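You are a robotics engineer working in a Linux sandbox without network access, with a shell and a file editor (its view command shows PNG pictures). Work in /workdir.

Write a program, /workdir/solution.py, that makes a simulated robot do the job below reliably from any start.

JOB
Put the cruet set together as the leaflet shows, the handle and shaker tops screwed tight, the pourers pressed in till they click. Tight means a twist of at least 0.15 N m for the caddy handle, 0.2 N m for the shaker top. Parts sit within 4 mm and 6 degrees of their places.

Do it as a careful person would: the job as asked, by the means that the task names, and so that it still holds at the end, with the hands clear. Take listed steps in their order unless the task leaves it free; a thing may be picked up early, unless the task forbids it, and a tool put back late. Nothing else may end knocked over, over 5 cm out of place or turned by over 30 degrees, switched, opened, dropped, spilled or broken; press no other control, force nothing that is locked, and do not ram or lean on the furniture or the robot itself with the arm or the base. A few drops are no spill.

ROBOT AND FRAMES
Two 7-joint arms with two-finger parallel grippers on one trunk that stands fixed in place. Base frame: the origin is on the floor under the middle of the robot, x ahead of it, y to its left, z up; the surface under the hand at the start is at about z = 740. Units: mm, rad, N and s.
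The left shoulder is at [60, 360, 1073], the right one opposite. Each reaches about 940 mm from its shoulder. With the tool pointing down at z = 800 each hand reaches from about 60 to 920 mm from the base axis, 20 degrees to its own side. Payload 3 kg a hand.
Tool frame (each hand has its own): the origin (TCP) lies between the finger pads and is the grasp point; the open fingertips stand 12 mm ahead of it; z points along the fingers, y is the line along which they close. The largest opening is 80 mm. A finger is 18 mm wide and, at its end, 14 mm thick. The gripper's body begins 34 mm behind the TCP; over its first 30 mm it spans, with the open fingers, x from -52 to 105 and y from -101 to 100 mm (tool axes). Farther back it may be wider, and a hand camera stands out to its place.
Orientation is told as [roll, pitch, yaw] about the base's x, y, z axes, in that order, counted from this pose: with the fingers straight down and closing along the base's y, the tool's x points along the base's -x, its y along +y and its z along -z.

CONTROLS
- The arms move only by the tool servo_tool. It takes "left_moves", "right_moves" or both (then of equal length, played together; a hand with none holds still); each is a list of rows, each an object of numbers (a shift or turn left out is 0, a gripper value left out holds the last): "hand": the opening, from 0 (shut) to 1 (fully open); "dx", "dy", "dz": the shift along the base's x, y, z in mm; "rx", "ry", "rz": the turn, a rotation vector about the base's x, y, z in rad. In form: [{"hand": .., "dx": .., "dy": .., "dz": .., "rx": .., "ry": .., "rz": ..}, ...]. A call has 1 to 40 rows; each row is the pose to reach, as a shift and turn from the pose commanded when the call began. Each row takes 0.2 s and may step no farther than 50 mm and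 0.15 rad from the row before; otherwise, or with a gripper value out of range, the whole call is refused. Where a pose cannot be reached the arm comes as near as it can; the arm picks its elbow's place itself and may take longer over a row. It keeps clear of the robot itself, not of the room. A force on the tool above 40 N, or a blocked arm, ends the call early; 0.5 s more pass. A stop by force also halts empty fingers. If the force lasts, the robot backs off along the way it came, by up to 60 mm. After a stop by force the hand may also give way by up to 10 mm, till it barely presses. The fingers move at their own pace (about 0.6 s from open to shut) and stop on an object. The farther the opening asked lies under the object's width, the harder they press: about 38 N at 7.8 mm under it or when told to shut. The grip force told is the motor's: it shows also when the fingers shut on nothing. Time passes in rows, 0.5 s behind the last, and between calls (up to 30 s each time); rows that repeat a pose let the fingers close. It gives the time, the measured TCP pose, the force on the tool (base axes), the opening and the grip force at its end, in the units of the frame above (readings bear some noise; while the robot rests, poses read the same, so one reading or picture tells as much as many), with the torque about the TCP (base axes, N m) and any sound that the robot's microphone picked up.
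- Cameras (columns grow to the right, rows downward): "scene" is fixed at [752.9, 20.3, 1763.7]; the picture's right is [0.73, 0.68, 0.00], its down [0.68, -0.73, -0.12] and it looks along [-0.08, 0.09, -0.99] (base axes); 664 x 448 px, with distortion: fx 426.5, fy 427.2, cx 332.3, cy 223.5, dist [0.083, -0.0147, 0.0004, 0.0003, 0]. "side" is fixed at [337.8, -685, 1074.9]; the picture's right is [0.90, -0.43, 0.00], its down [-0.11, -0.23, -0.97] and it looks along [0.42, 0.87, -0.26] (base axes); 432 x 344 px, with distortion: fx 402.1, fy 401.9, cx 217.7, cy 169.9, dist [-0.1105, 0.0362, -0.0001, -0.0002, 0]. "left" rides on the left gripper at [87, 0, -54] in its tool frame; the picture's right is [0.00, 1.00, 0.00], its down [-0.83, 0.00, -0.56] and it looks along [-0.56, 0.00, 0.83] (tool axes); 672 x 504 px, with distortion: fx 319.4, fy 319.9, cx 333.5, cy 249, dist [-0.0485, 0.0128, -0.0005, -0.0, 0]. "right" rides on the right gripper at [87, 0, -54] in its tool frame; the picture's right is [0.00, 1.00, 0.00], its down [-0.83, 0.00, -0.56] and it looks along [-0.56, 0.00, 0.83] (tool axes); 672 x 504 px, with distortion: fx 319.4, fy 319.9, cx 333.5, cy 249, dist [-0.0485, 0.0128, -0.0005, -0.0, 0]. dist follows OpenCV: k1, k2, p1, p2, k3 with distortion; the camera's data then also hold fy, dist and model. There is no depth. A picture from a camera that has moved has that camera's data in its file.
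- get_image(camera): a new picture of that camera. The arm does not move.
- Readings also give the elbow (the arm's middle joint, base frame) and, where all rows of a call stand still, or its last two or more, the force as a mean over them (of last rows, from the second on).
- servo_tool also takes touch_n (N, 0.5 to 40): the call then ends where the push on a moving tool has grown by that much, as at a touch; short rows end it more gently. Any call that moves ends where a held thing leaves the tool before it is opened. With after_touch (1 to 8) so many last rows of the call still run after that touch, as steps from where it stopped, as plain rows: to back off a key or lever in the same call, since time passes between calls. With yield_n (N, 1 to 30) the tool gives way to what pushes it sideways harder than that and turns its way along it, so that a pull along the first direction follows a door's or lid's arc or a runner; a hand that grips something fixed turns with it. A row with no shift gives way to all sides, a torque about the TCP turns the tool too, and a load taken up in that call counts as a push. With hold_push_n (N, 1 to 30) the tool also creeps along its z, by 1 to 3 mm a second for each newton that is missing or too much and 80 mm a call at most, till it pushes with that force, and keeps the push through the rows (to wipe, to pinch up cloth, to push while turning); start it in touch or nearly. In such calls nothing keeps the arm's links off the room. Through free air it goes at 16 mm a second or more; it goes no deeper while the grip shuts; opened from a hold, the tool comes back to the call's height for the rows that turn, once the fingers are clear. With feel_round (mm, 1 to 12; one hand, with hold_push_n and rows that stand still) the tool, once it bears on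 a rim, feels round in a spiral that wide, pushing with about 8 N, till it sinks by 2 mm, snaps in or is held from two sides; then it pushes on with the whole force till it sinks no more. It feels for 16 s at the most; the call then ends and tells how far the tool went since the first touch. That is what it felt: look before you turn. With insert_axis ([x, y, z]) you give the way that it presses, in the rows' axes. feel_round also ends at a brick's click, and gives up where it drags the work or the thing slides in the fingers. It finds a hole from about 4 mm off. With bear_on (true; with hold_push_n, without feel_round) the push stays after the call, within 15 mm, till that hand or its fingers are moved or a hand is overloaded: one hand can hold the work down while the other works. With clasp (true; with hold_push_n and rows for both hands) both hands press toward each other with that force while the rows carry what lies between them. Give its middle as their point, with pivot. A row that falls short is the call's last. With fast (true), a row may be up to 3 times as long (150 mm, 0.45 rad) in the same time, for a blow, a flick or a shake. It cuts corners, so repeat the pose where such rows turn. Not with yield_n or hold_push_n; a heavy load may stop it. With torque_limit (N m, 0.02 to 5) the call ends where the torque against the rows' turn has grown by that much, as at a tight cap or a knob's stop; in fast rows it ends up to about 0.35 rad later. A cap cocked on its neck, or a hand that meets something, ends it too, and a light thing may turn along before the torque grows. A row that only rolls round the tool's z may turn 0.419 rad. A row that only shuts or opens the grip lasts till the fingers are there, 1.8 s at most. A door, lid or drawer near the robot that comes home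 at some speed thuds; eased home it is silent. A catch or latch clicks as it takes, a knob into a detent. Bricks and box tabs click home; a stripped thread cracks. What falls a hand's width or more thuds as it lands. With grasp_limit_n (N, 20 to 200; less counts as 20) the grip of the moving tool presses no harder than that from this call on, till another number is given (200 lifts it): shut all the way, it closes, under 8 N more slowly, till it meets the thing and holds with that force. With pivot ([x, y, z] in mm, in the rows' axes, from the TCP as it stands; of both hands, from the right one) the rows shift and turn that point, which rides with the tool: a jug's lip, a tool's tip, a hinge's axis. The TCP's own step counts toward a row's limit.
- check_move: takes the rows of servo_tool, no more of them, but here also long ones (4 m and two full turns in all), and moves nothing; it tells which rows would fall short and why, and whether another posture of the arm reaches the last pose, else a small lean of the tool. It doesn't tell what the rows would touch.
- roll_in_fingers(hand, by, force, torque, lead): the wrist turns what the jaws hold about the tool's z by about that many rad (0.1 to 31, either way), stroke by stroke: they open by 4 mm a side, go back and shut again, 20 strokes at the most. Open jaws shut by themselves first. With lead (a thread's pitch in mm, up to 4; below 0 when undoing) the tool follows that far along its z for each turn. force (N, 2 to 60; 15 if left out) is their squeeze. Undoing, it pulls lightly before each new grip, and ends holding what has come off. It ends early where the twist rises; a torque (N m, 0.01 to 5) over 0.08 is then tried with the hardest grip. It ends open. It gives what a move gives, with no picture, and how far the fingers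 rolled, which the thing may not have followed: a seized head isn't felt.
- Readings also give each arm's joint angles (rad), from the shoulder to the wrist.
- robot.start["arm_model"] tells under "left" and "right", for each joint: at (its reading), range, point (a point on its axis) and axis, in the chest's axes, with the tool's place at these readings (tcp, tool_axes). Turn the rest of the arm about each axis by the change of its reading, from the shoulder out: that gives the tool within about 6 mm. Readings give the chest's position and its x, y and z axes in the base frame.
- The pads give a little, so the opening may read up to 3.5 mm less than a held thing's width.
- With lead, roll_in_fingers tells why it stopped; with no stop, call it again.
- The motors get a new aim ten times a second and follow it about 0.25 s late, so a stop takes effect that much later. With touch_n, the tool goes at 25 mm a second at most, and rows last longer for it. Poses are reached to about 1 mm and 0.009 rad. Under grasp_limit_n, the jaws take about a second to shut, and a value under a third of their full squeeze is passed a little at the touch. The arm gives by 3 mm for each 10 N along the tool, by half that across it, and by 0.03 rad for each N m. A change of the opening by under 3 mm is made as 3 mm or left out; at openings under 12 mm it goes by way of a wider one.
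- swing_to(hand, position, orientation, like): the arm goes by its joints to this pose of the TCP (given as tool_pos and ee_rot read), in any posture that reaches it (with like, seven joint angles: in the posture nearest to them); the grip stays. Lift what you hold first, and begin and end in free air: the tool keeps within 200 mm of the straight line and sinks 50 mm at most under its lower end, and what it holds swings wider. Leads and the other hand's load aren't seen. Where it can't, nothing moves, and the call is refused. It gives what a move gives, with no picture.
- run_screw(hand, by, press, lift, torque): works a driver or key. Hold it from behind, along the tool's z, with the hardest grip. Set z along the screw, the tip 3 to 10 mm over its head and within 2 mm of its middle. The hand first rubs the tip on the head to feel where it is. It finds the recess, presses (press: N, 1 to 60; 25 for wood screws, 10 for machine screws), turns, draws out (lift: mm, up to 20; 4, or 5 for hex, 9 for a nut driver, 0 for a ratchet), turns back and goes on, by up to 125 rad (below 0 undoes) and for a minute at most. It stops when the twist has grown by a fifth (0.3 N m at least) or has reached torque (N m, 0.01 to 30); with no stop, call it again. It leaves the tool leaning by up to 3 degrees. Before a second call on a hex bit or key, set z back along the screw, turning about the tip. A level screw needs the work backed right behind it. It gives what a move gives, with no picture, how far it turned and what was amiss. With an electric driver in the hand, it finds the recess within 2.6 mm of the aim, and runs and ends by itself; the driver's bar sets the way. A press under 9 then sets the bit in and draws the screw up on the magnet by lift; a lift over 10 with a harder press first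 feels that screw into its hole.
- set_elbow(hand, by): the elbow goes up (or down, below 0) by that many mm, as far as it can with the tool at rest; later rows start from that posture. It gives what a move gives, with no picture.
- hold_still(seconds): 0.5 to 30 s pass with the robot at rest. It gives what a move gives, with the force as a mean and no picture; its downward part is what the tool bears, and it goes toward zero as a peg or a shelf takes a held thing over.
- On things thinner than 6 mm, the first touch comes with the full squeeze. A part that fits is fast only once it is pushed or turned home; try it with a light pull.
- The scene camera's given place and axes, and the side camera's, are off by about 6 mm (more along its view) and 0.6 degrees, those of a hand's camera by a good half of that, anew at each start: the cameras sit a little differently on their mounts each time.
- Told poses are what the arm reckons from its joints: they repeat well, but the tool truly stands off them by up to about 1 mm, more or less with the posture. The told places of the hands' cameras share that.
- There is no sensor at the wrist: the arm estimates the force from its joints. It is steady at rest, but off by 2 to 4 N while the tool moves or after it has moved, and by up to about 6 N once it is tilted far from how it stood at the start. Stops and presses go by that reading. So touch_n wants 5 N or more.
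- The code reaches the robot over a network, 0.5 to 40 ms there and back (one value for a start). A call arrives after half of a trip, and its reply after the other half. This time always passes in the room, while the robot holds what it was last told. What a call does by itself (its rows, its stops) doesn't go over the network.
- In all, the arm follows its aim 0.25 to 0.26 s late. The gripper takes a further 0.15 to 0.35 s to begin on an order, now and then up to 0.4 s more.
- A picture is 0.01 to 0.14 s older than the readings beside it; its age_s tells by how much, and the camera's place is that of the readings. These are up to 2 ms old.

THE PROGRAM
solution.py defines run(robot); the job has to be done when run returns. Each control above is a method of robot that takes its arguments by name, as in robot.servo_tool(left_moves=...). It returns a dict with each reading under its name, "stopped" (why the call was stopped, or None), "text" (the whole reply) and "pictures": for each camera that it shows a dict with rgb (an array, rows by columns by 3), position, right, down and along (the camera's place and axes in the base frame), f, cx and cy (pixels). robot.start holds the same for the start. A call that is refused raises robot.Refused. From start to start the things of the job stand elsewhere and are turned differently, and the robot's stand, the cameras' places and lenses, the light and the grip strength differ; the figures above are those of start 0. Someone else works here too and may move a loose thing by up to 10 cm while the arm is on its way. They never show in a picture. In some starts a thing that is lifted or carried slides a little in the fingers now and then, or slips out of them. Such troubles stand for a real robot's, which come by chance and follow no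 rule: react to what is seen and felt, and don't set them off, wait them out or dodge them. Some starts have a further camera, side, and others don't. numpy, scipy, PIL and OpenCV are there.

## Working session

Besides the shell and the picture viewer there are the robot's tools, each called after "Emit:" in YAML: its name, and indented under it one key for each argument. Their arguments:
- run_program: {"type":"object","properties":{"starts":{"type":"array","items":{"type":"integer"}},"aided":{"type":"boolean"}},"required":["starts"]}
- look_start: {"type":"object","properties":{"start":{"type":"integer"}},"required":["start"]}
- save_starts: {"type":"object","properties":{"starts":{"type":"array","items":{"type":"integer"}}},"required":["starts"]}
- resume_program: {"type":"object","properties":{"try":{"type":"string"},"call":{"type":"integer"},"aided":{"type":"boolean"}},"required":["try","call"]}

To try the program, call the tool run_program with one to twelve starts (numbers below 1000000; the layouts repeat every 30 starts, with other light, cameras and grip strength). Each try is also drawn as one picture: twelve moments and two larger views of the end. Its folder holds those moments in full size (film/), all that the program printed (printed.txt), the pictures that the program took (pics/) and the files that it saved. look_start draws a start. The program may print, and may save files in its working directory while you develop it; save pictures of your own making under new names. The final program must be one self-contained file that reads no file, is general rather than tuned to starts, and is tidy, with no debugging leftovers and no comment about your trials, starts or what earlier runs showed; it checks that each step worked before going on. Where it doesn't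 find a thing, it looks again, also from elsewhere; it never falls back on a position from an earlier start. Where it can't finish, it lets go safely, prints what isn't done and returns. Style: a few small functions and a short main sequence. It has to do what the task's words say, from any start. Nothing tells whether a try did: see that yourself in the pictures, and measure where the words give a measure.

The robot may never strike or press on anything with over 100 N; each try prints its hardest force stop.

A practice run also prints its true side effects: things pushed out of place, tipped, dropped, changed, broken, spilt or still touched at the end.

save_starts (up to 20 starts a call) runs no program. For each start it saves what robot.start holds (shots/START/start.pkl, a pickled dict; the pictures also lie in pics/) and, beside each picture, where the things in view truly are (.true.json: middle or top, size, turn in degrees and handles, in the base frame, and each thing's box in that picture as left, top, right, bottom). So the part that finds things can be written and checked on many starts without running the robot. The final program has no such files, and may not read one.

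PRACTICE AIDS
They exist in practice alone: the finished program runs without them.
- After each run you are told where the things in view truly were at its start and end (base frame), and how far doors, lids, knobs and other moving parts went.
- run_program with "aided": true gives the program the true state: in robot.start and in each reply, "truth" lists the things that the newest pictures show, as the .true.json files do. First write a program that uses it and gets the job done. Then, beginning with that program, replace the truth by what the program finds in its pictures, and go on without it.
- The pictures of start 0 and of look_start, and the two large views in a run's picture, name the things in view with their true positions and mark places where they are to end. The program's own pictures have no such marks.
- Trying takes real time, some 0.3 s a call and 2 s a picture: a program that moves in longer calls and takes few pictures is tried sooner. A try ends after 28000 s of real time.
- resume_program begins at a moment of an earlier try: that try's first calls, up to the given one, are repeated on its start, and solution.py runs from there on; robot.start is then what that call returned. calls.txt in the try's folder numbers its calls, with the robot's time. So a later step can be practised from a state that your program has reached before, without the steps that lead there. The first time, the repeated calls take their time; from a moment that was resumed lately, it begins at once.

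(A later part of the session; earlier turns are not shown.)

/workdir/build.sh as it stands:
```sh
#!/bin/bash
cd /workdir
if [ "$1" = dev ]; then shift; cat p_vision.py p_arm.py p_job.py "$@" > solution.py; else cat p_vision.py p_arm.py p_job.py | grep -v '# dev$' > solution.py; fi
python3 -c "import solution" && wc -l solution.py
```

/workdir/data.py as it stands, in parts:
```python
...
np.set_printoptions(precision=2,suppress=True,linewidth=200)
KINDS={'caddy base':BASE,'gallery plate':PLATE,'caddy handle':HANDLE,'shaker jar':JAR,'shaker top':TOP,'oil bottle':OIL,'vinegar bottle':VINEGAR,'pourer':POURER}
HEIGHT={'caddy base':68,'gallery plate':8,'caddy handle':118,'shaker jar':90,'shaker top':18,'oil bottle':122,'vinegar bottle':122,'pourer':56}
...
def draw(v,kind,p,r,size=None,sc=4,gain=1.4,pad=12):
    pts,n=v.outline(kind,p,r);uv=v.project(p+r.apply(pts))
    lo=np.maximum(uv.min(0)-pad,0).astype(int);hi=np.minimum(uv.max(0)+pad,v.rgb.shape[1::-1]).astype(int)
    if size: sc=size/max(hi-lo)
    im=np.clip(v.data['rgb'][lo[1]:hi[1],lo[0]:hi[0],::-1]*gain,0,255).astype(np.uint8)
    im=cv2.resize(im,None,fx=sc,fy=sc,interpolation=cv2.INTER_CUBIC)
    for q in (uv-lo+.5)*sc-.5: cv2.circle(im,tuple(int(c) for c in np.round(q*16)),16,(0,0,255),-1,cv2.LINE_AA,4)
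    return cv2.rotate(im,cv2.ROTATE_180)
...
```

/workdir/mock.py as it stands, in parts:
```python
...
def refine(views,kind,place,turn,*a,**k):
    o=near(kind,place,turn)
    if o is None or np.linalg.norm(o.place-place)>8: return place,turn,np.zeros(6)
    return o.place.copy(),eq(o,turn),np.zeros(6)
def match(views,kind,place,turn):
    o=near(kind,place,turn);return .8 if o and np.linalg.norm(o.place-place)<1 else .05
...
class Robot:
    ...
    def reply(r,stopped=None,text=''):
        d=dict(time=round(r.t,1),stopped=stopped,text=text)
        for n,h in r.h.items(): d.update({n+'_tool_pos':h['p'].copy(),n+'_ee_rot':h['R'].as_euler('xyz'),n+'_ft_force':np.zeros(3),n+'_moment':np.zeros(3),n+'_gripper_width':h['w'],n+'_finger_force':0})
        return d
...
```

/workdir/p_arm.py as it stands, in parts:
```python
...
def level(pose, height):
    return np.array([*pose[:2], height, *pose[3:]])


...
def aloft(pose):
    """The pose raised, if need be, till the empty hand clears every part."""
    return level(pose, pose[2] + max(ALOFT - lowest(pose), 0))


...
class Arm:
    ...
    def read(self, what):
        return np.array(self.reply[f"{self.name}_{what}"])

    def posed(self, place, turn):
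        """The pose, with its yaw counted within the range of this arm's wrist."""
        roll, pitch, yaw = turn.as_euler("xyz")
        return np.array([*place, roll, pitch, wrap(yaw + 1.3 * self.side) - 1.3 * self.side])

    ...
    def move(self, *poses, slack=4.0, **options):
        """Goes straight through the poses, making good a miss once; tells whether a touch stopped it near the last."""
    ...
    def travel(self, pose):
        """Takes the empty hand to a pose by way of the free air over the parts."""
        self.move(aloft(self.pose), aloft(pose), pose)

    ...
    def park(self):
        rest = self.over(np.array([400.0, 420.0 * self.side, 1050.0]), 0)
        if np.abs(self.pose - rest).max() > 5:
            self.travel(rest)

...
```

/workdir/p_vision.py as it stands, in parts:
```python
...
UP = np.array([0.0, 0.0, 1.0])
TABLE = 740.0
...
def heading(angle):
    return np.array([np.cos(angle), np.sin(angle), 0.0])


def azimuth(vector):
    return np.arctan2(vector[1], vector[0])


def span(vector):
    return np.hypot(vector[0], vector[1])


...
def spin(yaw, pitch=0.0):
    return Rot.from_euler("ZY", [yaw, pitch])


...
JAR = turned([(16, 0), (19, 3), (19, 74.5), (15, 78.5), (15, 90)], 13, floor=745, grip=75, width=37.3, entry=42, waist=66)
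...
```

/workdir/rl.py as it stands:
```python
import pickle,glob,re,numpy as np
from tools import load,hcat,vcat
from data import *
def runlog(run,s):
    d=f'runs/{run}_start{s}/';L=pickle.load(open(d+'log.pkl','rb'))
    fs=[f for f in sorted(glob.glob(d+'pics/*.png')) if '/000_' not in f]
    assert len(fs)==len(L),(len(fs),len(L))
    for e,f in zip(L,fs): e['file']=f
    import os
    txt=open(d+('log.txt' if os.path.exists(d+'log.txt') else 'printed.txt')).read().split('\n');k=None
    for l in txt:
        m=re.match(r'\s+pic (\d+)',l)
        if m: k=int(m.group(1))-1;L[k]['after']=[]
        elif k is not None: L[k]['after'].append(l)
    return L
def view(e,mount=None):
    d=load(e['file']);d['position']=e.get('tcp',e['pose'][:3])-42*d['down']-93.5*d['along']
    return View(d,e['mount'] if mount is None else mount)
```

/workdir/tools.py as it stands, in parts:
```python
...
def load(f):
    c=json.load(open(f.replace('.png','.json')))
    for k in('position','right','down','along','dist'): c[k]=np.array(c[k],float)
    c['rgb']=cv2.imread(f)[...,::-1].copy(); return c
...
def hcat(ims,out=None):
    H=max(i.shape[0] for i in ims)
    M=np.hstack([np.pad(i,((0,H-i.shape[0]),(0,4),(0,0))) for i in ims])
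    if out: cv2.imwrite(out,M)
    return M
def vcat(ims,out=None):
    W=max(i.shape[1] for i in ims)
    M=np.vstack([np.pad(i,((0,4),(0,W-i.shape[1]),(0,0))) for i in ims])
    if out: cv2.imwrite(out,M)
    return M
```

```bash
cd /workdir; grep -v "pic " runs/023_start22/log.txt | sed -n '/DROP/,$p' | cut -c1-200 | head -36; grep -v "pic " runs/023_start20/log.txt | sed -n '/DROP pourer/,$p' | cut -c1-200 | head -16
```

```text
DROP handle [456.7   15.4  922.    -0.     0.     0.64]
TROUBLE the handle slipped in the fingers
===== handle 261.4
   search [(0.32, 434.0, 4.0, 792.0), (0.32, 430.0, 4.0, 790.0), (0.32, 430.0, 4.0, 789.0), (0.32, 430.0, 4.0, 788.0)]
   search [(0.32, 434.0, 4.0, 792.0), (0.32, 430.0, 4.0, 790.0), (0.32, 430.0, 4.0, 789.0), (0.32, 430.0, 4.0, 788.0)]
 caddy 0.32 [434.14   3.57 791.87] [ -0.99   3.02 -49.11]
   seat handle 0.01 [0.08 1.04 5.33] [  0.     0.   -49.17] False False
     T gallery plate err [-5.86 -0.43 -4.  ] true [440.0, 4.0, 798.0] yaw -51.0 tilt 25
     T handle err [-77.16  -5.83 133.  ] true [533.0, 21.0, 768.0] yaw -10.0 tilt 106
   search [(0.14, 374.0, 24.0, 745.0), (0.12, 404.0, 62.0, 745.0), (0.1, 427.0, 91.0, 745.0), (0.1, 376.0, 73.0, 745.0)]
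   search [(0.15, 429.0, 92.0, 740.0), (0.14, 374.0, 22.0, 740.0), (0.13, 379.0, 73.0, 740.0), (0.11, 424.0, 2.0, 740.0)]
   search [(0.13, 421.0, 87.0, 756.0), (0.11, 418.0, 22.0, 756.0), (0.1, 383.0, 45.0, 756.0), (0.1, 421.0, 86.0, 756.0)]
   search [(0.12, 422.0, 100.0, 798.0), (0.1, 383.0, -22.0, 798.0), (0.1, 361.0, 31.0, 798.0), (0.09, 436.0, 104.0, 798.0)]
   search [(0.48, 502.0, -29.0, 757.0), (0.48, 503.0, -30.0, 756.0), (0.41, 508.0, -35.0, 755.0), (0.41, 580.0, 53.0, 756.0)]
   search [(0.24, 461.0, -4.0, 811.0), (0.23, 461.0, -7.0, 811.0), (0.21, 463.0, -6.0, 811.0), (0.2, 540.0, 77.0, 813.0)]
 sighted handle 130 0.48 [501.72 -29.2  757.18] [ 0.68  0.73 -0.05]
     T handle err [  8.85  -7.06 -13.77] true [533.0, 21.0, 768.0] yaw -10.0 tilt 106
   measure handle 0.34 [497.96 -28.62 757.33] [-3.76  0.58  0.15] [ 0.19 -0.17 -0.37]
     T handle err [  5.38  -6.73 -13.36] true [533.0, 21.0, 768.0] yaw -10.0 tilt 106
   measure handle 0.28 [495.61 -27.77 757.28] [-2.35  0.85 -0.05] [-0.84  0.85 -1.46]
     T handle err [  4.06  -6.97 -14.64] true [533.0, 21.0, 768.0] yaw -10.0 tilt 106
   measure handle 0.15 [494.92 -27.25 757.44] [-0.69  0.52  0.17] [ 0.32 -0.21 -0.45]
     T handle err [  4.06  -6.97 -14.64] true [533.0, 21.0, 768.0] yaw -10.0 tilt 106
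TROUBLE the handle is not where it was
===== handle 298.2
   search [(0.35, 429.0, 4.0, 789.0), (0.33, 430.0, 4.0, 788.0), (0.3, 435.0, 5.0, 789.0), (0.28, 428.0, 4.0, 788.0)]
   search [(0.35, 429.0, 4.0, 789.0), (0.33, 430.0, 4.0, 788.0), (0.3, 435.0, 5.0, 789.0), (0.28, 428.0, 4.0, 788.0)]
 caddy 0.35 [429.2    4.02 789.37] [  1.67   0.05 -41.22]
   seat handle -0.0 [-0.2   0.42  7.06] [  0.     0.   -41.22] False False
     T gallery plate err [-10.8    0.02  -4.  ] true [440.0, 4.0, 798.0] yaw -51.0 tilt 25
     T handle err [  4.06  -6.97 -14.64] true [533.0, 21.0, 768.0] yaw -10.0 tilt 106
   search [(0.1, 416.0, 59.0, 745.0), (0.1, 443.0, 1.0, 745.0), (0.09, 455.0, 42.0, 745.0), (0.08, 413.0, 3.0, 745.0)]
   search [(0.11, 443.0, -1.0, 740.0), (0.1, 454.0, 42.0, 740.0), (0.1, 415.0, 57.0, 740.0), (0.07, 413.0, -3.0, 740.0)]
   search [(0.1, 414.0, 58.0, 756.0), (0.09, 419.0, -15.0, 756.0), (0.09, 440.0, 4.0, 756.0), (0.09, 416.0, -17.0, 756.0)]
   search [(0.1, 470.0, 93.0, 798.0), (0.09, 425.0, 76.0, 798.0), (0.08, 446.0, 106.0, 798.0), (0.06, 484.0, 69.0, 798.0)]
   search [(0.43, 494.0, -24.0, 758.0), (0.42, 497.0, -27.0, 755.0), (0.41, 495.0, -27.0, 757.0), (0.38, 575.0, 56.0, 758.0)]
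DROP pourer of the oil bottle [536.4  195.9  897.2    0.     0.01  -0.6 ]
TROUBLE the pourer of the oil bottle slipped in the fingers
===== pourer of the oil bottle 1357.0
   search [(0.42, 492.0, 125.0, 790.0), (0.3, 492.0, 123.0, 789.0), (0.26, 489.0, 123.0, 789.0), (0.25, 490.0, 125.0, 789.0)]
   search [(0.42, 492.0, 125.0, 790.0), (0.3, 492.0, 123.0, 789.0), (0.27, 488.0, 128.0, 790.0), (0.25, 490.0, 125.0, 789.0)]
 caddy 0.42 [491.54 125.47 789.64] [  0.82  -0.95 -37.03]
   seat pourer of the oil bottle 0.07 [-0.09 -0.02  1.45] [  0.     0.   -37.03] False False
   seat oil bottle 0.53 [-0.33  0.41  0.  ] [  0.     0.   -37.03] True True
     T oil bottle err [ 0.57 -0.5   0.  ] true [483.0, 181.0, 817.0] yaw 159.0 tilt 0
     T pourer of the oil bottle err [  5.3    6.03 123.6 ] true [531.0, 190.0, 784.0] yaw 83.0 tilt 10
   search [(0.17, 626.0, 237.0, 740.0), (0.16, 508.0, 171.0, 740.0), (0.14, 472.0, 91.0, 740.0), (0.14, 538.0, 74.0, 740.0)]
   search [(0.17, 462.0, 102.0, 745.0), (0.14, 621.0, 239.0, 745.0), (0.13, 472.0, 92.0, 745.0), (0.12, 535.0, 163.0, 745.0)]
   search [(0.16, 461.0, 103.0, 747.0), (0.14, 538.0, 189.0, 747.0), (0.13, 620.0, 240.0, 747.0), (0.12, 471.0, 93.0, 747.0)]
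   search [(0.18, 450.0, 99.0, 756.0), (0.15, 532.0, 189.0, 756.0), (0.14, 572.0, 141.0, 756.0), (0.12, 472.0, 95.0, 756.0)]
   search [(0.15, 527.0, 86.0, 798.0), (0.15, 525.0, 180.0, 798.0), (0.12, 599.0, 306.0, 798.0), (0.12, 580.0, 114.0, 798.0)]
   search [(0.22, 606.0, 113.0, 752.0), (0.2, 611.0, 112.0, 753.0), (0.2, 611.0, 113.0, 754.0), (0.19, 630.0, 244.0, 752.0)]
```

```bash
cd /workdir; cat > t18.py <<'E'
from rl import *
L=runlog('023',17)
ks=[k for k,e in enumerate(L) if 590<e['time']<780]
ims=[]
def flip(kind,p,r):
    ax=r.apply(UP);side=np.cross(ax,[1,.3,0]) if abs(ax[2])>.7 else UP-ax*ax[2]
    return p+ax*kind.height,Rot.from_rotvec(np.pi*side/np.linalg.norm(side))*r
for k in ks:
    e=L[k];T=[t for t in e['truth'] if t['name']=='shaker jar' and span(np.array(t['centre'])-(680,-233,0))>20]
    if not T: continue
    t=T[0];c=np.array(t['centre'],float);v=view(e)
    r=spin(np.radians(t['yaw']+90),np.pi/2) if 80<t['tilt']<100 else spin(0)
    p=c-r.apply(UP)*45;out=[]
    for pp,rr in ((p,r),flip(JAR,p,r)):
        best=max((match([v],JAR,*refine([v],JAR,pp+d*rr.apply(UP),rr,(3,3,2,.04,.04,.1) if abs(rr.apply(UP)[2])<.7 else (3,3,0,0,0,0),(6,3,2,2))[:2]),d) for d in ((-12,-8,-4,0,4,8,12) if abs(rr.apply(UP)[2])<.7 else (0,)))
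        out.append((round(match([v],JAR,pp,rr),2),round(best[0],2),best[1]))
    print(k,e['time'],t['centre'],t['tilt'],r.apply(UP),out)
    try: ims.append(draw(v,JAR,p,r,size=260))
    except Exception as x: print(x)
cv2.imwrite('v/a.png',vcat([hcat(ims[i:i+5]) for i in range(0,len(ims),5)]))
E
python3 t18.py; sed -n '20,30p' data.py
```

```text
80 597.5 [533.0, -34.0, 759.0] 90 [-0.94 -0.34  0.  ] [(0.0, 0.01, -8), (0.0, 0.01, -4)]
81 601.0 [533.0, -34.0, 759.0] 90 [-0.94 -0.34  0.  ] [(0.01, 0.1, -12), (0.04, 0.07, -12)]
82 603.3 [533.0, -34.0, 759.0] 90 [-0.94 -0.34  0.  ] [(-0.03, 0.06, 12), (-0.02, 0.06, 8)]
83 605.5 [533.0, -34.0, 759.0] 90 [-0.94 -0.34  0.  ] [(0.01, 0.02, 4), (0.01, 0.02, 12)]
84 621.1 [533.0, -34.0, 759.0] 90 [-0.94 -0.34  0.  ] [(0.02, 0.03, -12), (-0.01, 0.03, 12)]
85 627.4 [533.0, -34.0, 759.0] 90 [-0.94 -0.34  0.  ] [(0.03, 0.06, -12), (0.0, 0.05, -12)]
86 630.8 [533.0, -34.0, 759.0] 90 [-0.94 -0.34  0.  ] [(0.01, 0.05, 8), (-0.0, 0.15, 4)]
87 658.0 [419.0, -138.0, 759.0] 90 [ 0.53 -0.85  0.  ] [(-0.01, 0.0, -4), (-0.02, 0.0, -8)]
88 660.6 [419.0, -138.0, 759.0] 90 [ 0.53 -0.85  0.  ] [(0.08, 0.14, 4), (0.02, 0.18, 8)]
89 671.8 [419.0, -138.0, 759.0] 90 [ 0.53 -0.85  0.  ] [(0.03, 0.07, 8), (0.03, 0.11, -4)]
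90 678.1 [419.0, -138.0, 759.0] 90 [ 0.53 -0.85  0.  ] [(0.08, 0.12, 0), (0.16, 0.22, 0)]
91 681.4 [419.0, -138.0, 759.0] 90 [ 0.53 -0.85  0.  ] [(0.02, 0.11, -8), (0.03, 0.07, 8)]
92 717.7 [420.0, -137.0, 785.0] 180 [0. 0. 1.] [(0.12, 0.12, 0), (0.13, 0.13, 0)]
93 720.3 [420.0, -137.0, 785.0] 180 [0. 0. 1.] [(-0.12, -0.12, 0), (-0.09, -0.07, 0)]
94 730.7 [420.0, -137.0, 785.0] 180 [0. 0. 1.] [(-0.0, 0.0, 0), (-0.01, -0.0, 0)]
95 735.0 [420.0, -137.0, 785.0] 180 [0. 0. 1.] [(0.21, 0.25, 0), (0.19, 0.24, 0)]
96 738.1 [420.0, -137.0, 785.0] 180 [0. 0. 1.] [(0.33, 0.36, 0), (0.28, 0.31, 0)]
97 760.3 [495.0, 81.0, 859.0] 180 [0. 0. 1.] [(-0.09, -0.09, 0), (-0.13, -0.08, 0)]
98 775.4 [495.0, 81.0, 801.0] 180 [0. 0. 1.] [(0.43, 0.44, 0), (0.53, 0.55, 0)]
99 778.8 [495.0, 81.0, 801.0] 180 [0. 0. 1.] [(-0.05, -0.03, 0), (-0.06, -0.03, 0)]
    im=cv2.resize(im,None,fx=sc,fy=sc,interpolation=cv2.INTER_CUBIC)
    for q in (uv-lo+.5)*sc-.5: cv2.circle(im,tuple(int(c) for c in np.round(q*16)),16,(0,0,255),-1,cv2.LINE_AA,4)
    return cv2.rotate(im,cv2.ROTATE_180)
def shot(s,cam):
    f=f'shots/{s}/pics/000_{cam}.png';T=json.load(open(f.replace('.png','.true.json')))
    return View(load(f)),(T if isinstance(T,list) else T['things'])
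def mounts(): return pickle.load(open('mounts.pkl','rb'))
```

```bash
cd /workdir; sed -i "s|fs=\[f for f in sorted(glob.glob(d+'pics/\*.png')) if '/000_' not in f\]|fs=[f for f in sorted(glob.glob(d+'pics/*.png'),key=lambda f:int(f.split('/')[-1].split('_')[0])) if '/000_' not in f]|" rl.py; python3 t18.py
```

```text
80 597.5 [533.0, -34.0, 759.0] 90 [-0.94 -0.34  0.  ] [(0.28, 0.31, 4), (0.27, 0.26, -4)]
81 601.0 [533.0, -34.0, 759.0] 90 [-0.94 -0.34  0.  ] [(0.47, 0.48, 0), (0.36, 0.43, 12)]
82 603.3 [533.0, -34.0, 759.0] 90 [-0.94 -0.34  0.  ] [(0.46, 0.49, 0), (0.3, 0.4, 12)]
83 605.5 [533.0, -34.0, 759.0] 90 [-0.94 -0.34  0.  ] [(0.4, 0.39, 0), (0.29, 0.33, 12)]
84 621.1 [533.0, -34.0, 759.0] 90 [-0.94 -0.34  0.  ] [(0.43, 0.49, 0), (0.33, 0.42, 12)]
85 627.4 [533.0, -34.0, 759.0] 90 [-0.94 -0.34  0.  ] [(0.62, 0.64, 0), (0.45, 0.66, 12)]
86 630.8 [533.0, -34.0, 759.0] 90 [-0.94 -0.34  0.  ] [(0.63, 0.74, 0), (0.44, 0.69, 12)]
87 658.0 [419.0, -138.0, 759.0] 90 [ 0.53 -0.85  0.  ] [(0.51, 0.53, -4), (0.38, 0.44, 12)]
88 660.6 [419.0, -138.0, 759.0] 90 [ 0.53 -0.85  0.  ] [(0.45, 0.5, -4), (0.3, 0.48, 12)]
89 671.8 [419.0, -138.0, 759.0] 90 [ 0.53 -0.85  0.  ] [(0.34, 0.34, 0), (0.11, 0.3, 12)]
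90 678.1 [419.0, -138.0, 759.0] 90 [ 0.53 -0.85  0.  ] [(0.39, 0.47, 4), (0.26, 0.44, 12)]
91 681.4 [419.0, -138.0, 759.0] 90 [ 0.53 -0.85  0.  ] [(0.56, 0.58, 0), (0.32, 0.52, 12)]
92 717.7 [420.0, -137.0, 785.0] 180 [0. 0. 1.] [(0.46, 0.48, 0), (0.61, 0.61, 0)]
93 720.3 [420.0, -137.0, 785.0] 180 [0. 0. 1.] [(0.45, 0.45, 0), (0.6, 0.59, 0)]
94 730.7 [420.0, -137.0, 785.0] 180 [0. 0. 1.] [(0.55, 0.55, 0), (0.68, 0.67, 0)]
95 735.0 [420.0, -137.0, 785.0] 180 [0. 0. 1.] [(0.41, 0.43, 0), (0.56, 0.54, 0)]
96 738.1 [420.0, -137.0, 785.0] 180 [0. 0. 1.] [(0.39, 0.42, 0), (0.57, 0.59, 0)]
97 760.3 [495.0, 81.0, 859.0] 180 [0. 0. 1.] [(0.39, 0.39, 0), (0.52, 0.59, 0)]
98 775.4 [495.0, 81.0, 801.0] 180 [0. 0. 1.] [(0.17, 0.17, 0), (0.2, 0.17, 0)]
99 778.8 [495.0, 81.0, 801.0] 180 [0. 0. 1.] [(0.45, 0.43, 0), (0.57, 0.51, 0)]
```

View /workdir/v/a.png

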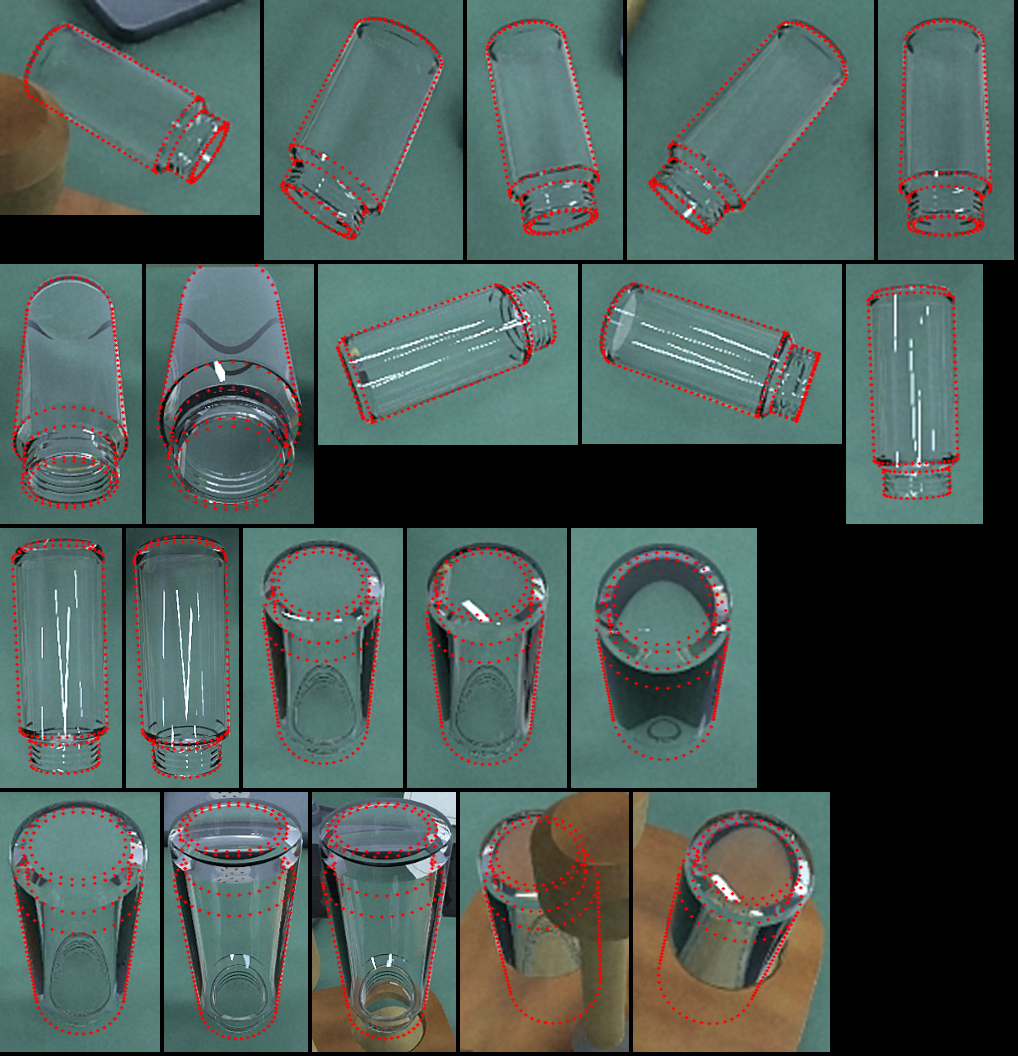

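```bash
cd /workdir; cat > e13.py <<'E'

def run(robot):
    T = robot.start['truth']
    import json
    key = min(_SP, key=lambda k: np.abs(np.array(k) - robot.start['left_tool_pos']).max())
    spot = np.array([*_SP[key], TABLE])
    arms = Arm(robot, 'left'), Arm(robot, 'right')
    for arm, other in (arms, arms[::-1]):
        other.park()
        spare = spot + (-10, 230 * arm.side, 0)
        for off in (0, 0.6, 1.1):
            arm.park()
            yaw = azimuth(spare - arm.shoulder) - arm.side * off
            out = []
            try:
                for p in (arm.posed(level(spare + 45 * heading(yaw), 770), spin(yaw, 0.7)), arm.posed(level(spare, 850), spin(yaw, -0.87)), arm.posed(level(spare, 812), spin(yaw, -0.87))):
                    (arm.move if out else arm.travel)(p)
                    out.append(arm.read('joint angles').round(1).tolist())
                arm.move(aloft(arm.pose))
            except Trouble as t:
                out.append(str(t)); out.append(arm.read('joint angles').round(1).tolist())
            print(arm.name, off, out[0], out[-1] if len(out) == 3 and type(out[1]) is list else out[1:])
E
python3 - <<'E' >> e13.py
import pickle
SP={28:(381,64),18:(394,174),27:(526,160),24:(483,-47)}
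print('_SP =',{tuple(int(round(v)) for v in pickle.load(open(f'/workdir/shots/{s}/start.pkl','rb'))['left_tool_pos']):v for s,v in SP.items()})
E
./build.sh dev hooks.py e13.py
```

```text
1030 solution.py
```

Emit:
run_program:
  starts: [28,18,27,24]
  aided: true

```text
start 28: the program crashed; ended at 14 s after 7 calls; force stops 0; side effects: none; picture: runs/024_start28/film.png
truly, at the start (base frame, mm): caddy base middle [541.0, 11.0, 774.0], turned -4.0 degrees; gallery plate middle [613.0, 322.0, 759.0], turned -98.0 degrees; oil bottle middle [709.0, -173.0, 806.0], turned 89.0 degrees; vinegar bottle middle [707.0, -273.0, 806.0], turned 89.0 degrees; shaker jar middle [634.0, -172.0, 790.0], turned 89.0 degrees; shaker jar middle [632.0, -272.0, 790.0], turned 89.0 degrees; caddy handle middle [705.0, 201.0, 804.0], turned 82.0 degrees; pourer middle [726.0, 352.0, 775.0], turned 82.0 degrees; pourer middle [716.0, 277.0, 775.0], turned 82.0 degrees; shaker top middle [563.0, -170.0, 754.0], turned 89.0 degrees; shaker top middle [561.0, -270.0, 754.0], turned 89.0 degrees; grey bottle tray middle [635.0, -222.0, 747.0], turned -91.0 degrees; grey caddy tray middle [635.0, 294.0, 750.0], turned -98.0 degrees; tea towel middle [790.0, -499.0, 763.0], its own corners [[923.0, -412.0, 762.0], [906.0, -496.0, 741.0], [693.0, -536.0, 741.0], [814.0, -472.0, 785.0]], 24% lying open
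truly, at the end (base frame, mm): caddy base middle [541.0, 11.0, 774.0], turned -4.0 degrees; gallery plate middle [613.0, 322.0, 759.0], turned -98.0 degrees; oil bottle middle [709.0, -173.0, 806.0], turned 89.0 degrees; vinegar bottle middle [707.0, -273.0, 806.0], turned 89.0 degrees; shaker jar middle [634.0, -172.0, 790.0], turned 89.0 degrees; shaker jar middle [632.0, -272.0, 790.0], turned 89.0 degrees; caddy handle middle [705.0, 201.0, 804.0], turned 82.0 degrees; pourer middle [726.0, 352.0, 775.0], turned 82.0 degrees; pourer middle [716.0, 277.0, 775.0], turned 82.0 degrees; shaker top middle [563.0, -170.0, 754.0], turned 89.0 degrees; shaker top middle [561.0, -270.0, 754.0], turned 89.0 degrees; grey caddy tray middle [635.0, 294.0, 750.0], turned -98.0 degrees; grey bottle tray middle [635.0, -222.0, 747.0], turned -91.0 degrees
left 0 [0.1, 0.5, 0.1, 2.3, -0.0, 1.1, 0.0] ['the left hand fell short', [-1.8, 0.8, 1.4, 3.0, -2.7, 0.6, 1.8]]
Traceback (most recent call last):
  File "solution.py", line 1019, in run
    arm.park()
    ~~~~~~~~^^
  File "solution.py", line 457, in park
    self.travel(rest)
    ~~~~~~~~~~~^^^^^^
  File "solution.py", line 436, in travel
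    self.move(aloft(self.pose), aloft(pose), pose)
    ~~~~~~~~~^^^^^^^^^^^^^^^^^^^^^^^^^^^^^^^^^^^^^
  File "solution.py", line 430, in move
    raise Trouble(f"the {self.name} hand " + ("met something" if stopped else "fell short"))
<run_path>.Trouble: the left hand fell short

start 18: the program crashed; ended at 15 s after 8 calls; force stops 0; side effects: none; picture: runs/024_start18/film.png
truly, at the start (base frame, mm): caddy base middle [611.0, 157.0, 774.0], turned -65.0 degrees; gallery plate middle [609.0, 439.0, 759.0], turned -102.0 degrees; oil bottle middle [720.0, -59.0, 806.0], turned 92.0 degrees; vinegar bottle middle [723.0, -159.0, 806.0], turned 92.0 degrees; shaker jar middle [645.0, -62.0, 790.0], turned 92.0 degrees; shaker jar middle [648.0, -162.0, 790.0], turned 92.0 degrees; caddy handle middle [692.0, 313.0, 804.0], turned 78.0 degrees; pourer middle [724.0, 461.0, 775.0], turned 78.0 degrees; pourer middle [709.0, 388.0, 775.0], turned 78.0 degrees; shaker top middle [574.0, -65.0, 754.0], turned 92.0 degrees; shaker top middle [577.0, -165.0, 754.0], turned 92.0 degrees; grey bottle tray middle [648.0, -112.0, 747.0], turned -88.0 degrees; grey caddy tray middle [629.0, 410.0, 750.0], turned -102.0 degrees; tea towel middle [790.0, -399.0, 763.0], its own corners [[923.0, -312.0, 762.0], [906.0, -396.0, 741.0], [693.0, -436.0, 741.0], [813.0, -372.0, 785.0]], 24% lying open
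truly, at the end (base frame, mm): caddy base middle [611.0, 157.0, 774.0], turned -65.0 degrees; gallery plate middle [609.0, 439.0, 759.0], turned -102.0 degrees; oil bottle middle [720.0, -59.0, 806.0], turned 92.0 degrees; vinegar bottle middle [723.0, -159.0, 806.0], turned 92.0 degrees; shaker jar middle [645.0, -62.0, 790.0], turned 92.0 degrees; shaker jar middle [648.0, -162.0, 790.0], turned 92.0 degrees; caddy handle middle [692.0, 313.0, 804.0], turned 78.0 degrees; pourer middle [724.0, 461.0, 775.0], turned 78.0 degrees; pourer middle [709.0, 388.0, 775.0], turned 78.0 degrees; shaker top middle [574.0, -65.0, 754.0], turned 92.0 degrees; shaker top middle [577.0, -165.0, 754.0], turned 92.0 degrees; grey caddy tray middle [629.0, 410.0, 750.0], turned -102.0 degrees
left 0 [-0.1, 0.5, -0.1, 2.3, 0.0, 1.1, -0.0] [[-2.3, 1.1, 1.2, 3.0, -2.9, 0.7, 1.6], 'the left hand fell short', [-2.3, 1.2, 1.2, 3.0, -2.9, 0.8, 1.5]]
Traceback (most recent call last):
  File "solution.py", line 1019, in run
    arm.park()
    ~~~~~~~~^^
  File "solution.py", line 457, in park
    self.travel(rest)
    ~~~~~~~~~~~^^^^^^
  File "solution.py", line 436, in travel
    self.move(aloft(self.pose), aloft(pose), pose)
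    ~~~~~~~~~^^^^^^^^^^^^^^^^^^^^^^^^^^^^^^^^^^^^^
  File "solution.py", line 430, in move
    raise Trouble(f"the {self.name} hand " + ("met something" if stopped else "fell short"))
<run_path>.Trouble: the left hand fell short

start 27: the program ran to its end; ended at 79 s after 31 calls; force stops 0; side effects: none; picture: runs/024_start27/film.png
truly, at the start (base frame, mm): caddy base middle [801.0, 126.0, 774.0], turned 108.0 degrees; gallery plate middle [753.0, 406.0, 759.0], turned -90.0 degrees; oil bottle middle [852.0, -56.0, 806.0], turned 92.0 degrees; vinegar bottle middle [855.0, -156.0, 806.0], turned 92.0 degrees; shaker jar middle [777.0, -58.0, 790.0], turned 92.0 degrees; shaker jar middle [780.0, -158.0, 790.0], turned 92.0 degrees; caddy handle middle [861.0, 300.0, 804.0], turned 90.0 degrees; pourer middle [861.0, 452.0, 775.0], turned 90.0 degrees; pourer middle [861.0, 377.0, 775.0], turned 90.0 degrees; shaker top middle [706.0, -60.0, 754.0], turned 92.0 degrees; shaker top middle [709.0, -160.0, 754.0], turned 92.0 degrees; grey bottle tray middle [781.0, -108.0, 747.0], turned -88.0 degrees; grey caddy tray middle [778.0, 381.0, 750.0], turned -90.0 degrees
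truly, at the end (base frame, mm): caddy base middle [801.0, 126.0, 774.0], turned 108.0 degrees; gallery plate middle [753.0, 406.0, 759.0], turned -90.0 degrees; oil bottle middle [852.0, -56.0, 806.0], turned 92.0 degrees; vinegar bottle middle [855.0, -156.0, 806.0], turned 92.0 degrees; shaker jar middle [777.0, -58.0, 790.0], turned 92.0 degrees; shaker jar middle [780.0, -158.0, 790.0], turned 92.0 degrees; caddy handle middle [861.0, 300.0, 804.0], turned 90.0 degrees; pourer middle [861.0, 452.0, 775.0], turned 90.0 degrees; pourer middle [861.0, 377.0, 775.0], turned 90.0 degrees; shaker top middle [706.0, -60.0, 754.0], turned 92.0 degrees; shaker top middle [709.0, -160.0, 754.0], turned 92.0 degrees; grey bottle tray middle [781.0, -108.0, 747.0], turned -88.0 degrees
left 0 [-0.0, 0.8, -0.0, 1.8, 0.0, 1.3, -0.0] [1.5, 1.1, -1.2, 2.6, 2.8, 0.8, -1.7]
left 0.6 [0.9, 1.1, -0.9, 1.8, 0.5, 1.3, -0.8] [0.6, 0.4, -0.8, 2.6, 2.2, 0.9, -2.7]
left 1.1 [-0.2, 0.7, 0.4, 2.0, -0.8, 1.2, -0.3] [-1.7, 1.1, 1.1, 2.6, -0.4, 0.1, -1.4]
right 0 [0.5, 1.0, 0.1, 1.3, -0.1, 1.6, 0.1] [2.0, 1.1, -1.1, 2.4, 2.7, 0.7, -1.7]
right 0.6 [1.3, 1.2, -0.8, 1.5, 0.4, 1.5, -0.7] [1.0, 0.5, -0.5, 2.3, 2.2, 0.8, -2.5]
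right 1.1 [0.4, 0.8, 0.4, 1.7, -0.8, 1.3, -0.4] [-0.8, 1.2, 1.1, 2.3, -0.4, 0.2, -1.3]

start 24: the program ran to its end; ended at 80 s after 32 calls; force stops 0; side effects: none; picture: runs/024_start24/film.png
truly, at the start (base frame, mm): caddy base middle [673.0, -58.0, 774.0], turned 103.0 degrees; gallery plate middle [710.0, 190.0, 759.0], turned -90.0 degrees; oil bottle middle [821.0, -279.0, 806.0], turned 82.0 degrees; vinegar bottle middle [808.0, -378.0, 806.0], turned 82.0 degrees; shaker jar middle [747.0, -269.0, 790.0], turned 82.0 degrees; shaker jar middle [734.0, -368.0, 790.0], turned 82.0 degrees; caddy handle middle [817.0, 83.0, 804.0], turned 90.0 degrees; pourer middle [818.0, 235.0, 775.0], turned 90.0 degrees; pourer middle [818.0, 160.0, 775.0], turned 90.0 degrees; shaker top middle [677.0, -259.0, 754.0], turned 82.0 degrees; shaker top middle [663.0, -358.0, 754.0], turned 82.0 degrees; grey bottle tray middle [742.0, -318.0, 747.0], turned -98.0 degrees; grey caddy tray middle [735.0, 165.0, 750.0], turned -90.0 degrees
truly, at the end (base frame, mm): caddy base middle [673.0, -58.0, 774.0], turned 103.0 degrees; gallery plate middle [710.0, 190.0, 759.0], turned -90.0 degrees; oil bottle middle [821.0, -279.0, 806.0], turned 82.0 degrees; vinegar bottle middle [808.0, -378.0, 806.0], turned 82.0 degrees; shaker jar middle [747.0, -269.0, 790.0], turned 82.0 degrees; shaker jar middle [734.0, -368.0, 790.0], turned 82.0 degrees; caddy handle middle [817.0, 83.0, 804.0], turned 90.0 degrees; pourer middle [818.0, 235.0, 775.0], turned 90.0 degrees; pourer middle [818.0, 160.0, 775.0], turned 90.0 degrees; shaker top middle [677.0, -259.0, 754.0], turned 82.0 degrees; shaker top middle [663.0, -358.0, 754.0], turned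 82.0 degrees; grey bottle tray middle [742.0, -318.0, 747.0], turned -98.0 degrees
left 0 [0.3, 0.7, 0.1, 1.8, -0.0, 1.3, 0.0] [2.0, 1.2, -1.2, 2.7, 2.8, 0.8, -1.7]
left 0.6 [1.4, 1.0, -0.9, 1.9, 0.5, 1.3, -0.8] [1.1, 0.4, -0.7, 2.6, 2.2, 0.9, -2.7]
left 1.1 [0.2, 0.7, 0.5, 2.1, -0.9, 1.2, -0.2] [-1.2, 1.1, 1.0, 2.6, -0.6, 0.1, -1.3]
right 0 [0.1, 0.7, 0.1, 1.9, -0.0, 1.3, 0.0] [2.0, 1.3, -1.1, 2.8, 2.9, 0.9, -1.5]
right 0.6 [1.4, 1.2, -1.1, 2.0, 0.7, 1.3, -0.9] [1.3, 0.5, -1.1, 2.7, 2.3, 1.1, -2.6]
right 1.1 [1.6, 1.0, -1.0, 2.2, 0.5, 1.0, -1.1] [0.8, 0.4, -0.8, 2.6, 1.7, 1.1, -2.8]
```

```bash
cd /workdir; python3 - <<'E'
s=open('e13.py').read()
sp=s[s.index('_SP ='):] if s.count('_SP =')==1 else None
open('e14.py','w').write('''
def run(robot):
    key = min(_SP, key=lambda k: np.abs(np.array(k) - robot.start['left_tool_pos']).max())
    spot = np.array([*_SP[key], TABLE])
    arms = Arm(robot, 'left'), Arm(robot, 'right')
    f = open('kin.txt', 'w', buffering=1)
    J = lambda: arm.read('joint angles').round(1).tolist()
    for arm, other in (arms, arms[::-1]):
        other.park()
        spare = spot + (-10, 280 * arm.side, 0)
        yaw = azimuth(spare - arm.shoulder) - arm.side * np.pi / 2
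        seats = [spot + d for d in (((0, 55, 0), (0, -55, 0)) if arm.side > 0 else ((55, 0, 0),))]
        for goals in [[arm.posed(level(spare, z), spin(yaw, -0.87)) for z in (850, 812)]] + [[arm.posed(level(s, 900), spin(azimuth(s - arm.shoulder) - arm.side * o, -0.87)) for o in os] for s, os in zip(seats, ((2.4, 1.8), (2.4, 3.1)))]:
            try:
                arm.travel(arm.posed(level(spare + 45 * heading(yaw), 770), spin(yaw, 0.7)))
                print(arm.name, 'first', J(), file=f)
                arm.move(level(arm.pose, 800))
                for g in goals:
                    arm.move(g)
                    print('   ', g, J(), file=f)
                arm.move(aloft(arm.pose))
            except Trouble as t:
                print('   ', t, arm.pose, J(), file=f)
            try:
                t0 = arm.reply['time']
                arm.move(level(arm.pose, 1050))
                arm.reply = robot.swing_to(hand=arm.name, position=[400, 420 * arm.side, 1050], orientation=[0, 0, 0], like=[0, 0, 0, 2.5, 0, 0.8, 0])
                print('    swing', round(arm.reply['time'] - t0), arm.pose, J(), arm.read('elbow'), file=f)
            except (Trouble, robot.Refused) as t:
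                print('    swing', t, file=f)
'''+sp)
E
./build.sh dev hooks.py e14.py
```

```text
1038 solution.py
```

Emit:
run_program:
  starts: [28,18,27,24]
  aided: true

```text
start 28: the program ran to its end; ended at 89 s after 36 calls; force stops 0; side effects: none; picture: runs/025_start28/film.png
truly, at the start (base frame, mm): caddy base middle [541.0, 11.0, 774.0], turned -4.0 degrees; gallery plate middle [613.0, 322.0, 759.0], turned -98.0 degrees; oil bottle middle [709.0, -173.0, 806.0], turned 89.0 degrees; vinegar bottle middle [707.0, -273.0, 806.0], turned 89.0 degrees; shaker jar middle [634.0, -172.0, 790.0], turned 89.0 degrees; shaker jar middle [632.0, -272.0, 790.0], turned 89.0 degrees; caddy handle middle [705.0, 201.0, 804.0], turned 82.0 degrees; pourer middle [726.0, 352.0, 775.0], turned 82.0 degrees; pourer middle [716.0, 277.0, 775.0], turned 82.0 degrees; shaker top middle [563.0, -170.0, 754.0], turned 89.0 degrees; shaker top middle [561.0, -270.0, 754.0], turned 89.0 degrees; grey bottle tray middle [635.0, -222.0, 747.0], turned -91.0 degrees; grey caddy tray middle [635.0, 294.0, 750.0], turned -98.0 degrees; tea towel middle [790.0, -499.0, 763.0], its own corners [[923.0, -412.0, 762.0], [906.0, -496.0, 741.0], [693.0, -536.0, 741.0], [814.0, -472.0, 785.0]], 24% lying open
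truly, at the end (base frame, mm): caddy base middle [541.0, 11.0, 774.0], turned -4.0 degrees; gallery plate middle [613.0, 322.0, 759.0], turned -98.0 degrees; oil bottle middle [709.0, -173.0, 806.0], turned 89.0 degrees; vinegar bottle middle [707.0, -273.0, 806.0], turned 89.0 degrees; shaker jar middle [634.0, -172.0, 790.0], turned 89.0 degrees; shaker jar middle [632.0, -272.0, 790.0], turned 89.0 degrees; caddy handle middle [705.0, 201.0, 804.0], turned 82.0 degrees; pourer middle [726.0, 352.0, 775.0], turned 82.0 degrees; pourer middle [716.0, 277.0, 775.0], turned 82.0 degrees; shaker top middle [563.0, -170.0, 754.0], turned 89.0 degrees; shaker top middle [561.0, -270.0, 754.0], turned 89.0 degrees; grey caddy tray middle [635.0, 294.0, 750.0], turned -98.0 degrees; grey bottle tray middle [635.0, -222.0, 747.0], turned -91.0 degrees

start 18: the program ran to its end; ended at 88 s after 36 calls; force stops 0; side effects: none; picture: runs/025_start18/film.png
truly, at the start (base frame, mm): caddy base middle [611.0, 157.0, 774.0], turned -65.0 degrees; gallery plate middle [609.0, 439.0, 759.0], turned -102.0 degrees; oil bottle middle [720.0, -59.0, 806.0], turned 92.0 degrees; vinegar bottle middle [723.0, -159.0, 806.0], turned 92.0 degrees; shaker jar middle [645.0, -62.0, 790.0], turned 92.0 degrees; shaker jar middle [648.0, -162.0, 790.0], turned 92.0 degrees; caddy handle middle [692.0, 313.0, 804.0], turned 78.0 degrees; pourer middle [724.0, 461.0, 775.0], turned 78.0 degrees; pourer middle [709.0, 388.0, 775.0], turned 78.0 degrees; shaker top middle [574.0, -65.0, 754.0], turned 92.0 degrees; shaker top middle [577.0, -165.0, 754.0], turned 92.0 degrees; grey bottle tray middle [648.0, -112.0, 747.0], turned -88.0 degrees; grey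 caddy tray middle [629.0, 410.0, 750.0], turned -102.0 degrees; tea towel middle [790.0, -399.0, 763.0], its own corners [[923.0, -312.0, 762.0], [906.0, -396.0, 741.0], [693.0, -436.0, 741.0], [813.0, -372.0, 785.0]], 24% lying open
truly, at the end (base frame, mm): caddy base middle [611.0, 157.0, 774.0], turned -65.0 degrees; gallery plate middle [609.0, 439.0, 759.0], turned -102.0 degrees; oil bottle middle [720.0, -59.0, 806.0], turned 92.0 degrees; vinegar bottle middle [723.0, -159.0, 806.0], turned 92.0 degrees; shaker jar middle [645.0, -62.0, 790.0], turned 92.0 degrees; shaker jar middle [648.0, -162.0, 790.0], turned 92.0 degrees; caddy handle middle [692.0, 313.0, 804.0], turned 78.0 degrees; pourer middle [724.0, 461.0, 775.0], turned 78.0 degrees; pourer middle [709.0, 388.0, 775.0], turned 78.0 degrees; shaker top middle [574.0, -65.0, 754.0], turned 92.0 degrees; shaker top middle [577.0, -165.0, 754.0], turned 92.0 degrees; grey caddy tray middle [629.0, 410.0, 750.0], turned -102.0 degrees

start 27: the program ran to its end; ended at 83 s after 35 calls; force stops 0; side effects: none; picture: runs/025_start27/film.png
truly, at the start (base frame, mm): caddy base middle [801.0, 126.0, 774.0], turned 108.0 degrees; gallery plate middle [753.0, 406.0, 759.0], turned -90.0 degrees; oil bottle middle [852.0, -56.0, 806.0], turned 92.0 degrees; vinegar bottle middle [855.0, -156.0, 806.0], turned 92.0 degrees; shaker jar middle [777.0, -58.0, 790.0], turned 92.0 degrees; shaker jar middle [780.0, -158.0, 790.0], turned 92.0 degrees; caddy handle middle [861.0, 300.0, 804.0], turned 90.0 degrees; pourer middle [861.0, 452.0, 775.0], turned 90.0 degrees; pourer middle [861.0, 377.0, 775.0], turned 90.0 degrees; shaker top middle [706.0, -60.0,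 754.0], turned 92.0 degrees; shaker top middle [709.0, -160.0, 754.0], turned 92.0 degrees; grey bottle tray middle [781.0, -108.0, 747.0], turned -88.0 degrees; grey caddy tray middle [778.0, 381.0, 750.0], turned -90.0 degrees
truly, at the end (base frame, mm): caddy base middle [801.0, 126.0, 774.0], turned 108.0 degrees; gallery plate middle [753.0, 406.0, 759.0], turned -90.0 degrees; oil bottle middle [852.0, -56.0, 806.0], turned 92.0 degrees; vinegar bottle middle [855.0, -156.0, 806.0], turned 92.0 degrees; shaker jar middle [777.0, -58.0, 790.0], turned 92.0 degrees; shaker jar middle [780.0, -158.0, 790.0], turned 92.0 degrees; caddy handle middle [861.0, 300.0, 804.0], turned 90.0 degrees; pourer middle [861.0, 452.0, 775.0], turned 90.0 degrees; pourer middle [861.0, 377.0, 775.0], turned 90.0 degrees; shaker top middle [706.0, -60.0, 754.0], turned 92.0 degrees; shaker top middle [709.0, -160.0, 754.0], turned 92.0 degrees; grey bottle tray middle [781.0, -108.0, 747.0], turned -88.0 degrees; grey caddy tray middle [778.0, 381.0, 750.0], turned -90.0 degrees

start 24: the program ran to its end; ended at 91 s after 39 calls; force stops 0; side effects: none; picture: runs/025_start24/film.png
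truly, at the start (base frame, mm): caddy base middle [673.0, -58.0, 774.0], turned 103.0 degrees; gallery plate middle [710.0, 190.0, 759.0], turned -90.0 degrees; oil bottle middle [821.0, -279.0, 806.0], turned 82.0 degrees; vinegar bottle middle [808.0, -378.0, 806.0], turned 82.0 degrees; shaker jar middle [747.0, -269.0, 790.0], turned 82.0 degrees; shaker jar middle [734.0, -368.0, 790.0], turned 82.0 degrees; caddy handle middle [817.0, 83.0, 804.0], turned 90.0 degrees; pourer middle [818.0, 235.0, 775.0], turned 90.0 degrees; pourer middle [818.0, 160.0, 775.0], turned 90.0 degrees; shaker top middle [677.0, -259.0, 754.0], turned 82.0 degrees; shaker top middle [663.0, -358.0, 754.0], turned 82.0 degrees; grey bottle tray middle [742.0, -318.0, 747.0], turned -98.0 degrees; grey caddy tray middle [735.0, 165.0, 750.0], turned -90.0 degrees
truly, at the end (base frame, mm): caddy base middle [673.0, -58.0, 774.0], turned 103.0 degrees; gallery plate middle [710.0, 190.0, 759.0], turned -90.0 degrees; oil bottle middle [821.0, -279.0, 806.0], turned 82.0 degrees; vinegar bottle middle [808.0, -378.0, 806.0], turned 82.0 degrees; shaker jar middle [747.0, -269.0, 790.0], turned 82.0 degrees; shaker jar middle [734.0, -368.0, 790.0], turned 82.0 degrees; caddy handle middle [817.0, 83.0, 804.0], turned 90.0 degrees; pourer middle [818.0, 235.0, 775.0], turned 90.0 degrees; pourer middle [818.0, 160.0, 775.0], turned 90.0 degrees; shaker top middle [677.0, -259.0, 754.0], turned 82.0 degrees; shaker top middle [663.0, -358.0, 754.0], turned 82.0 degrees
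```

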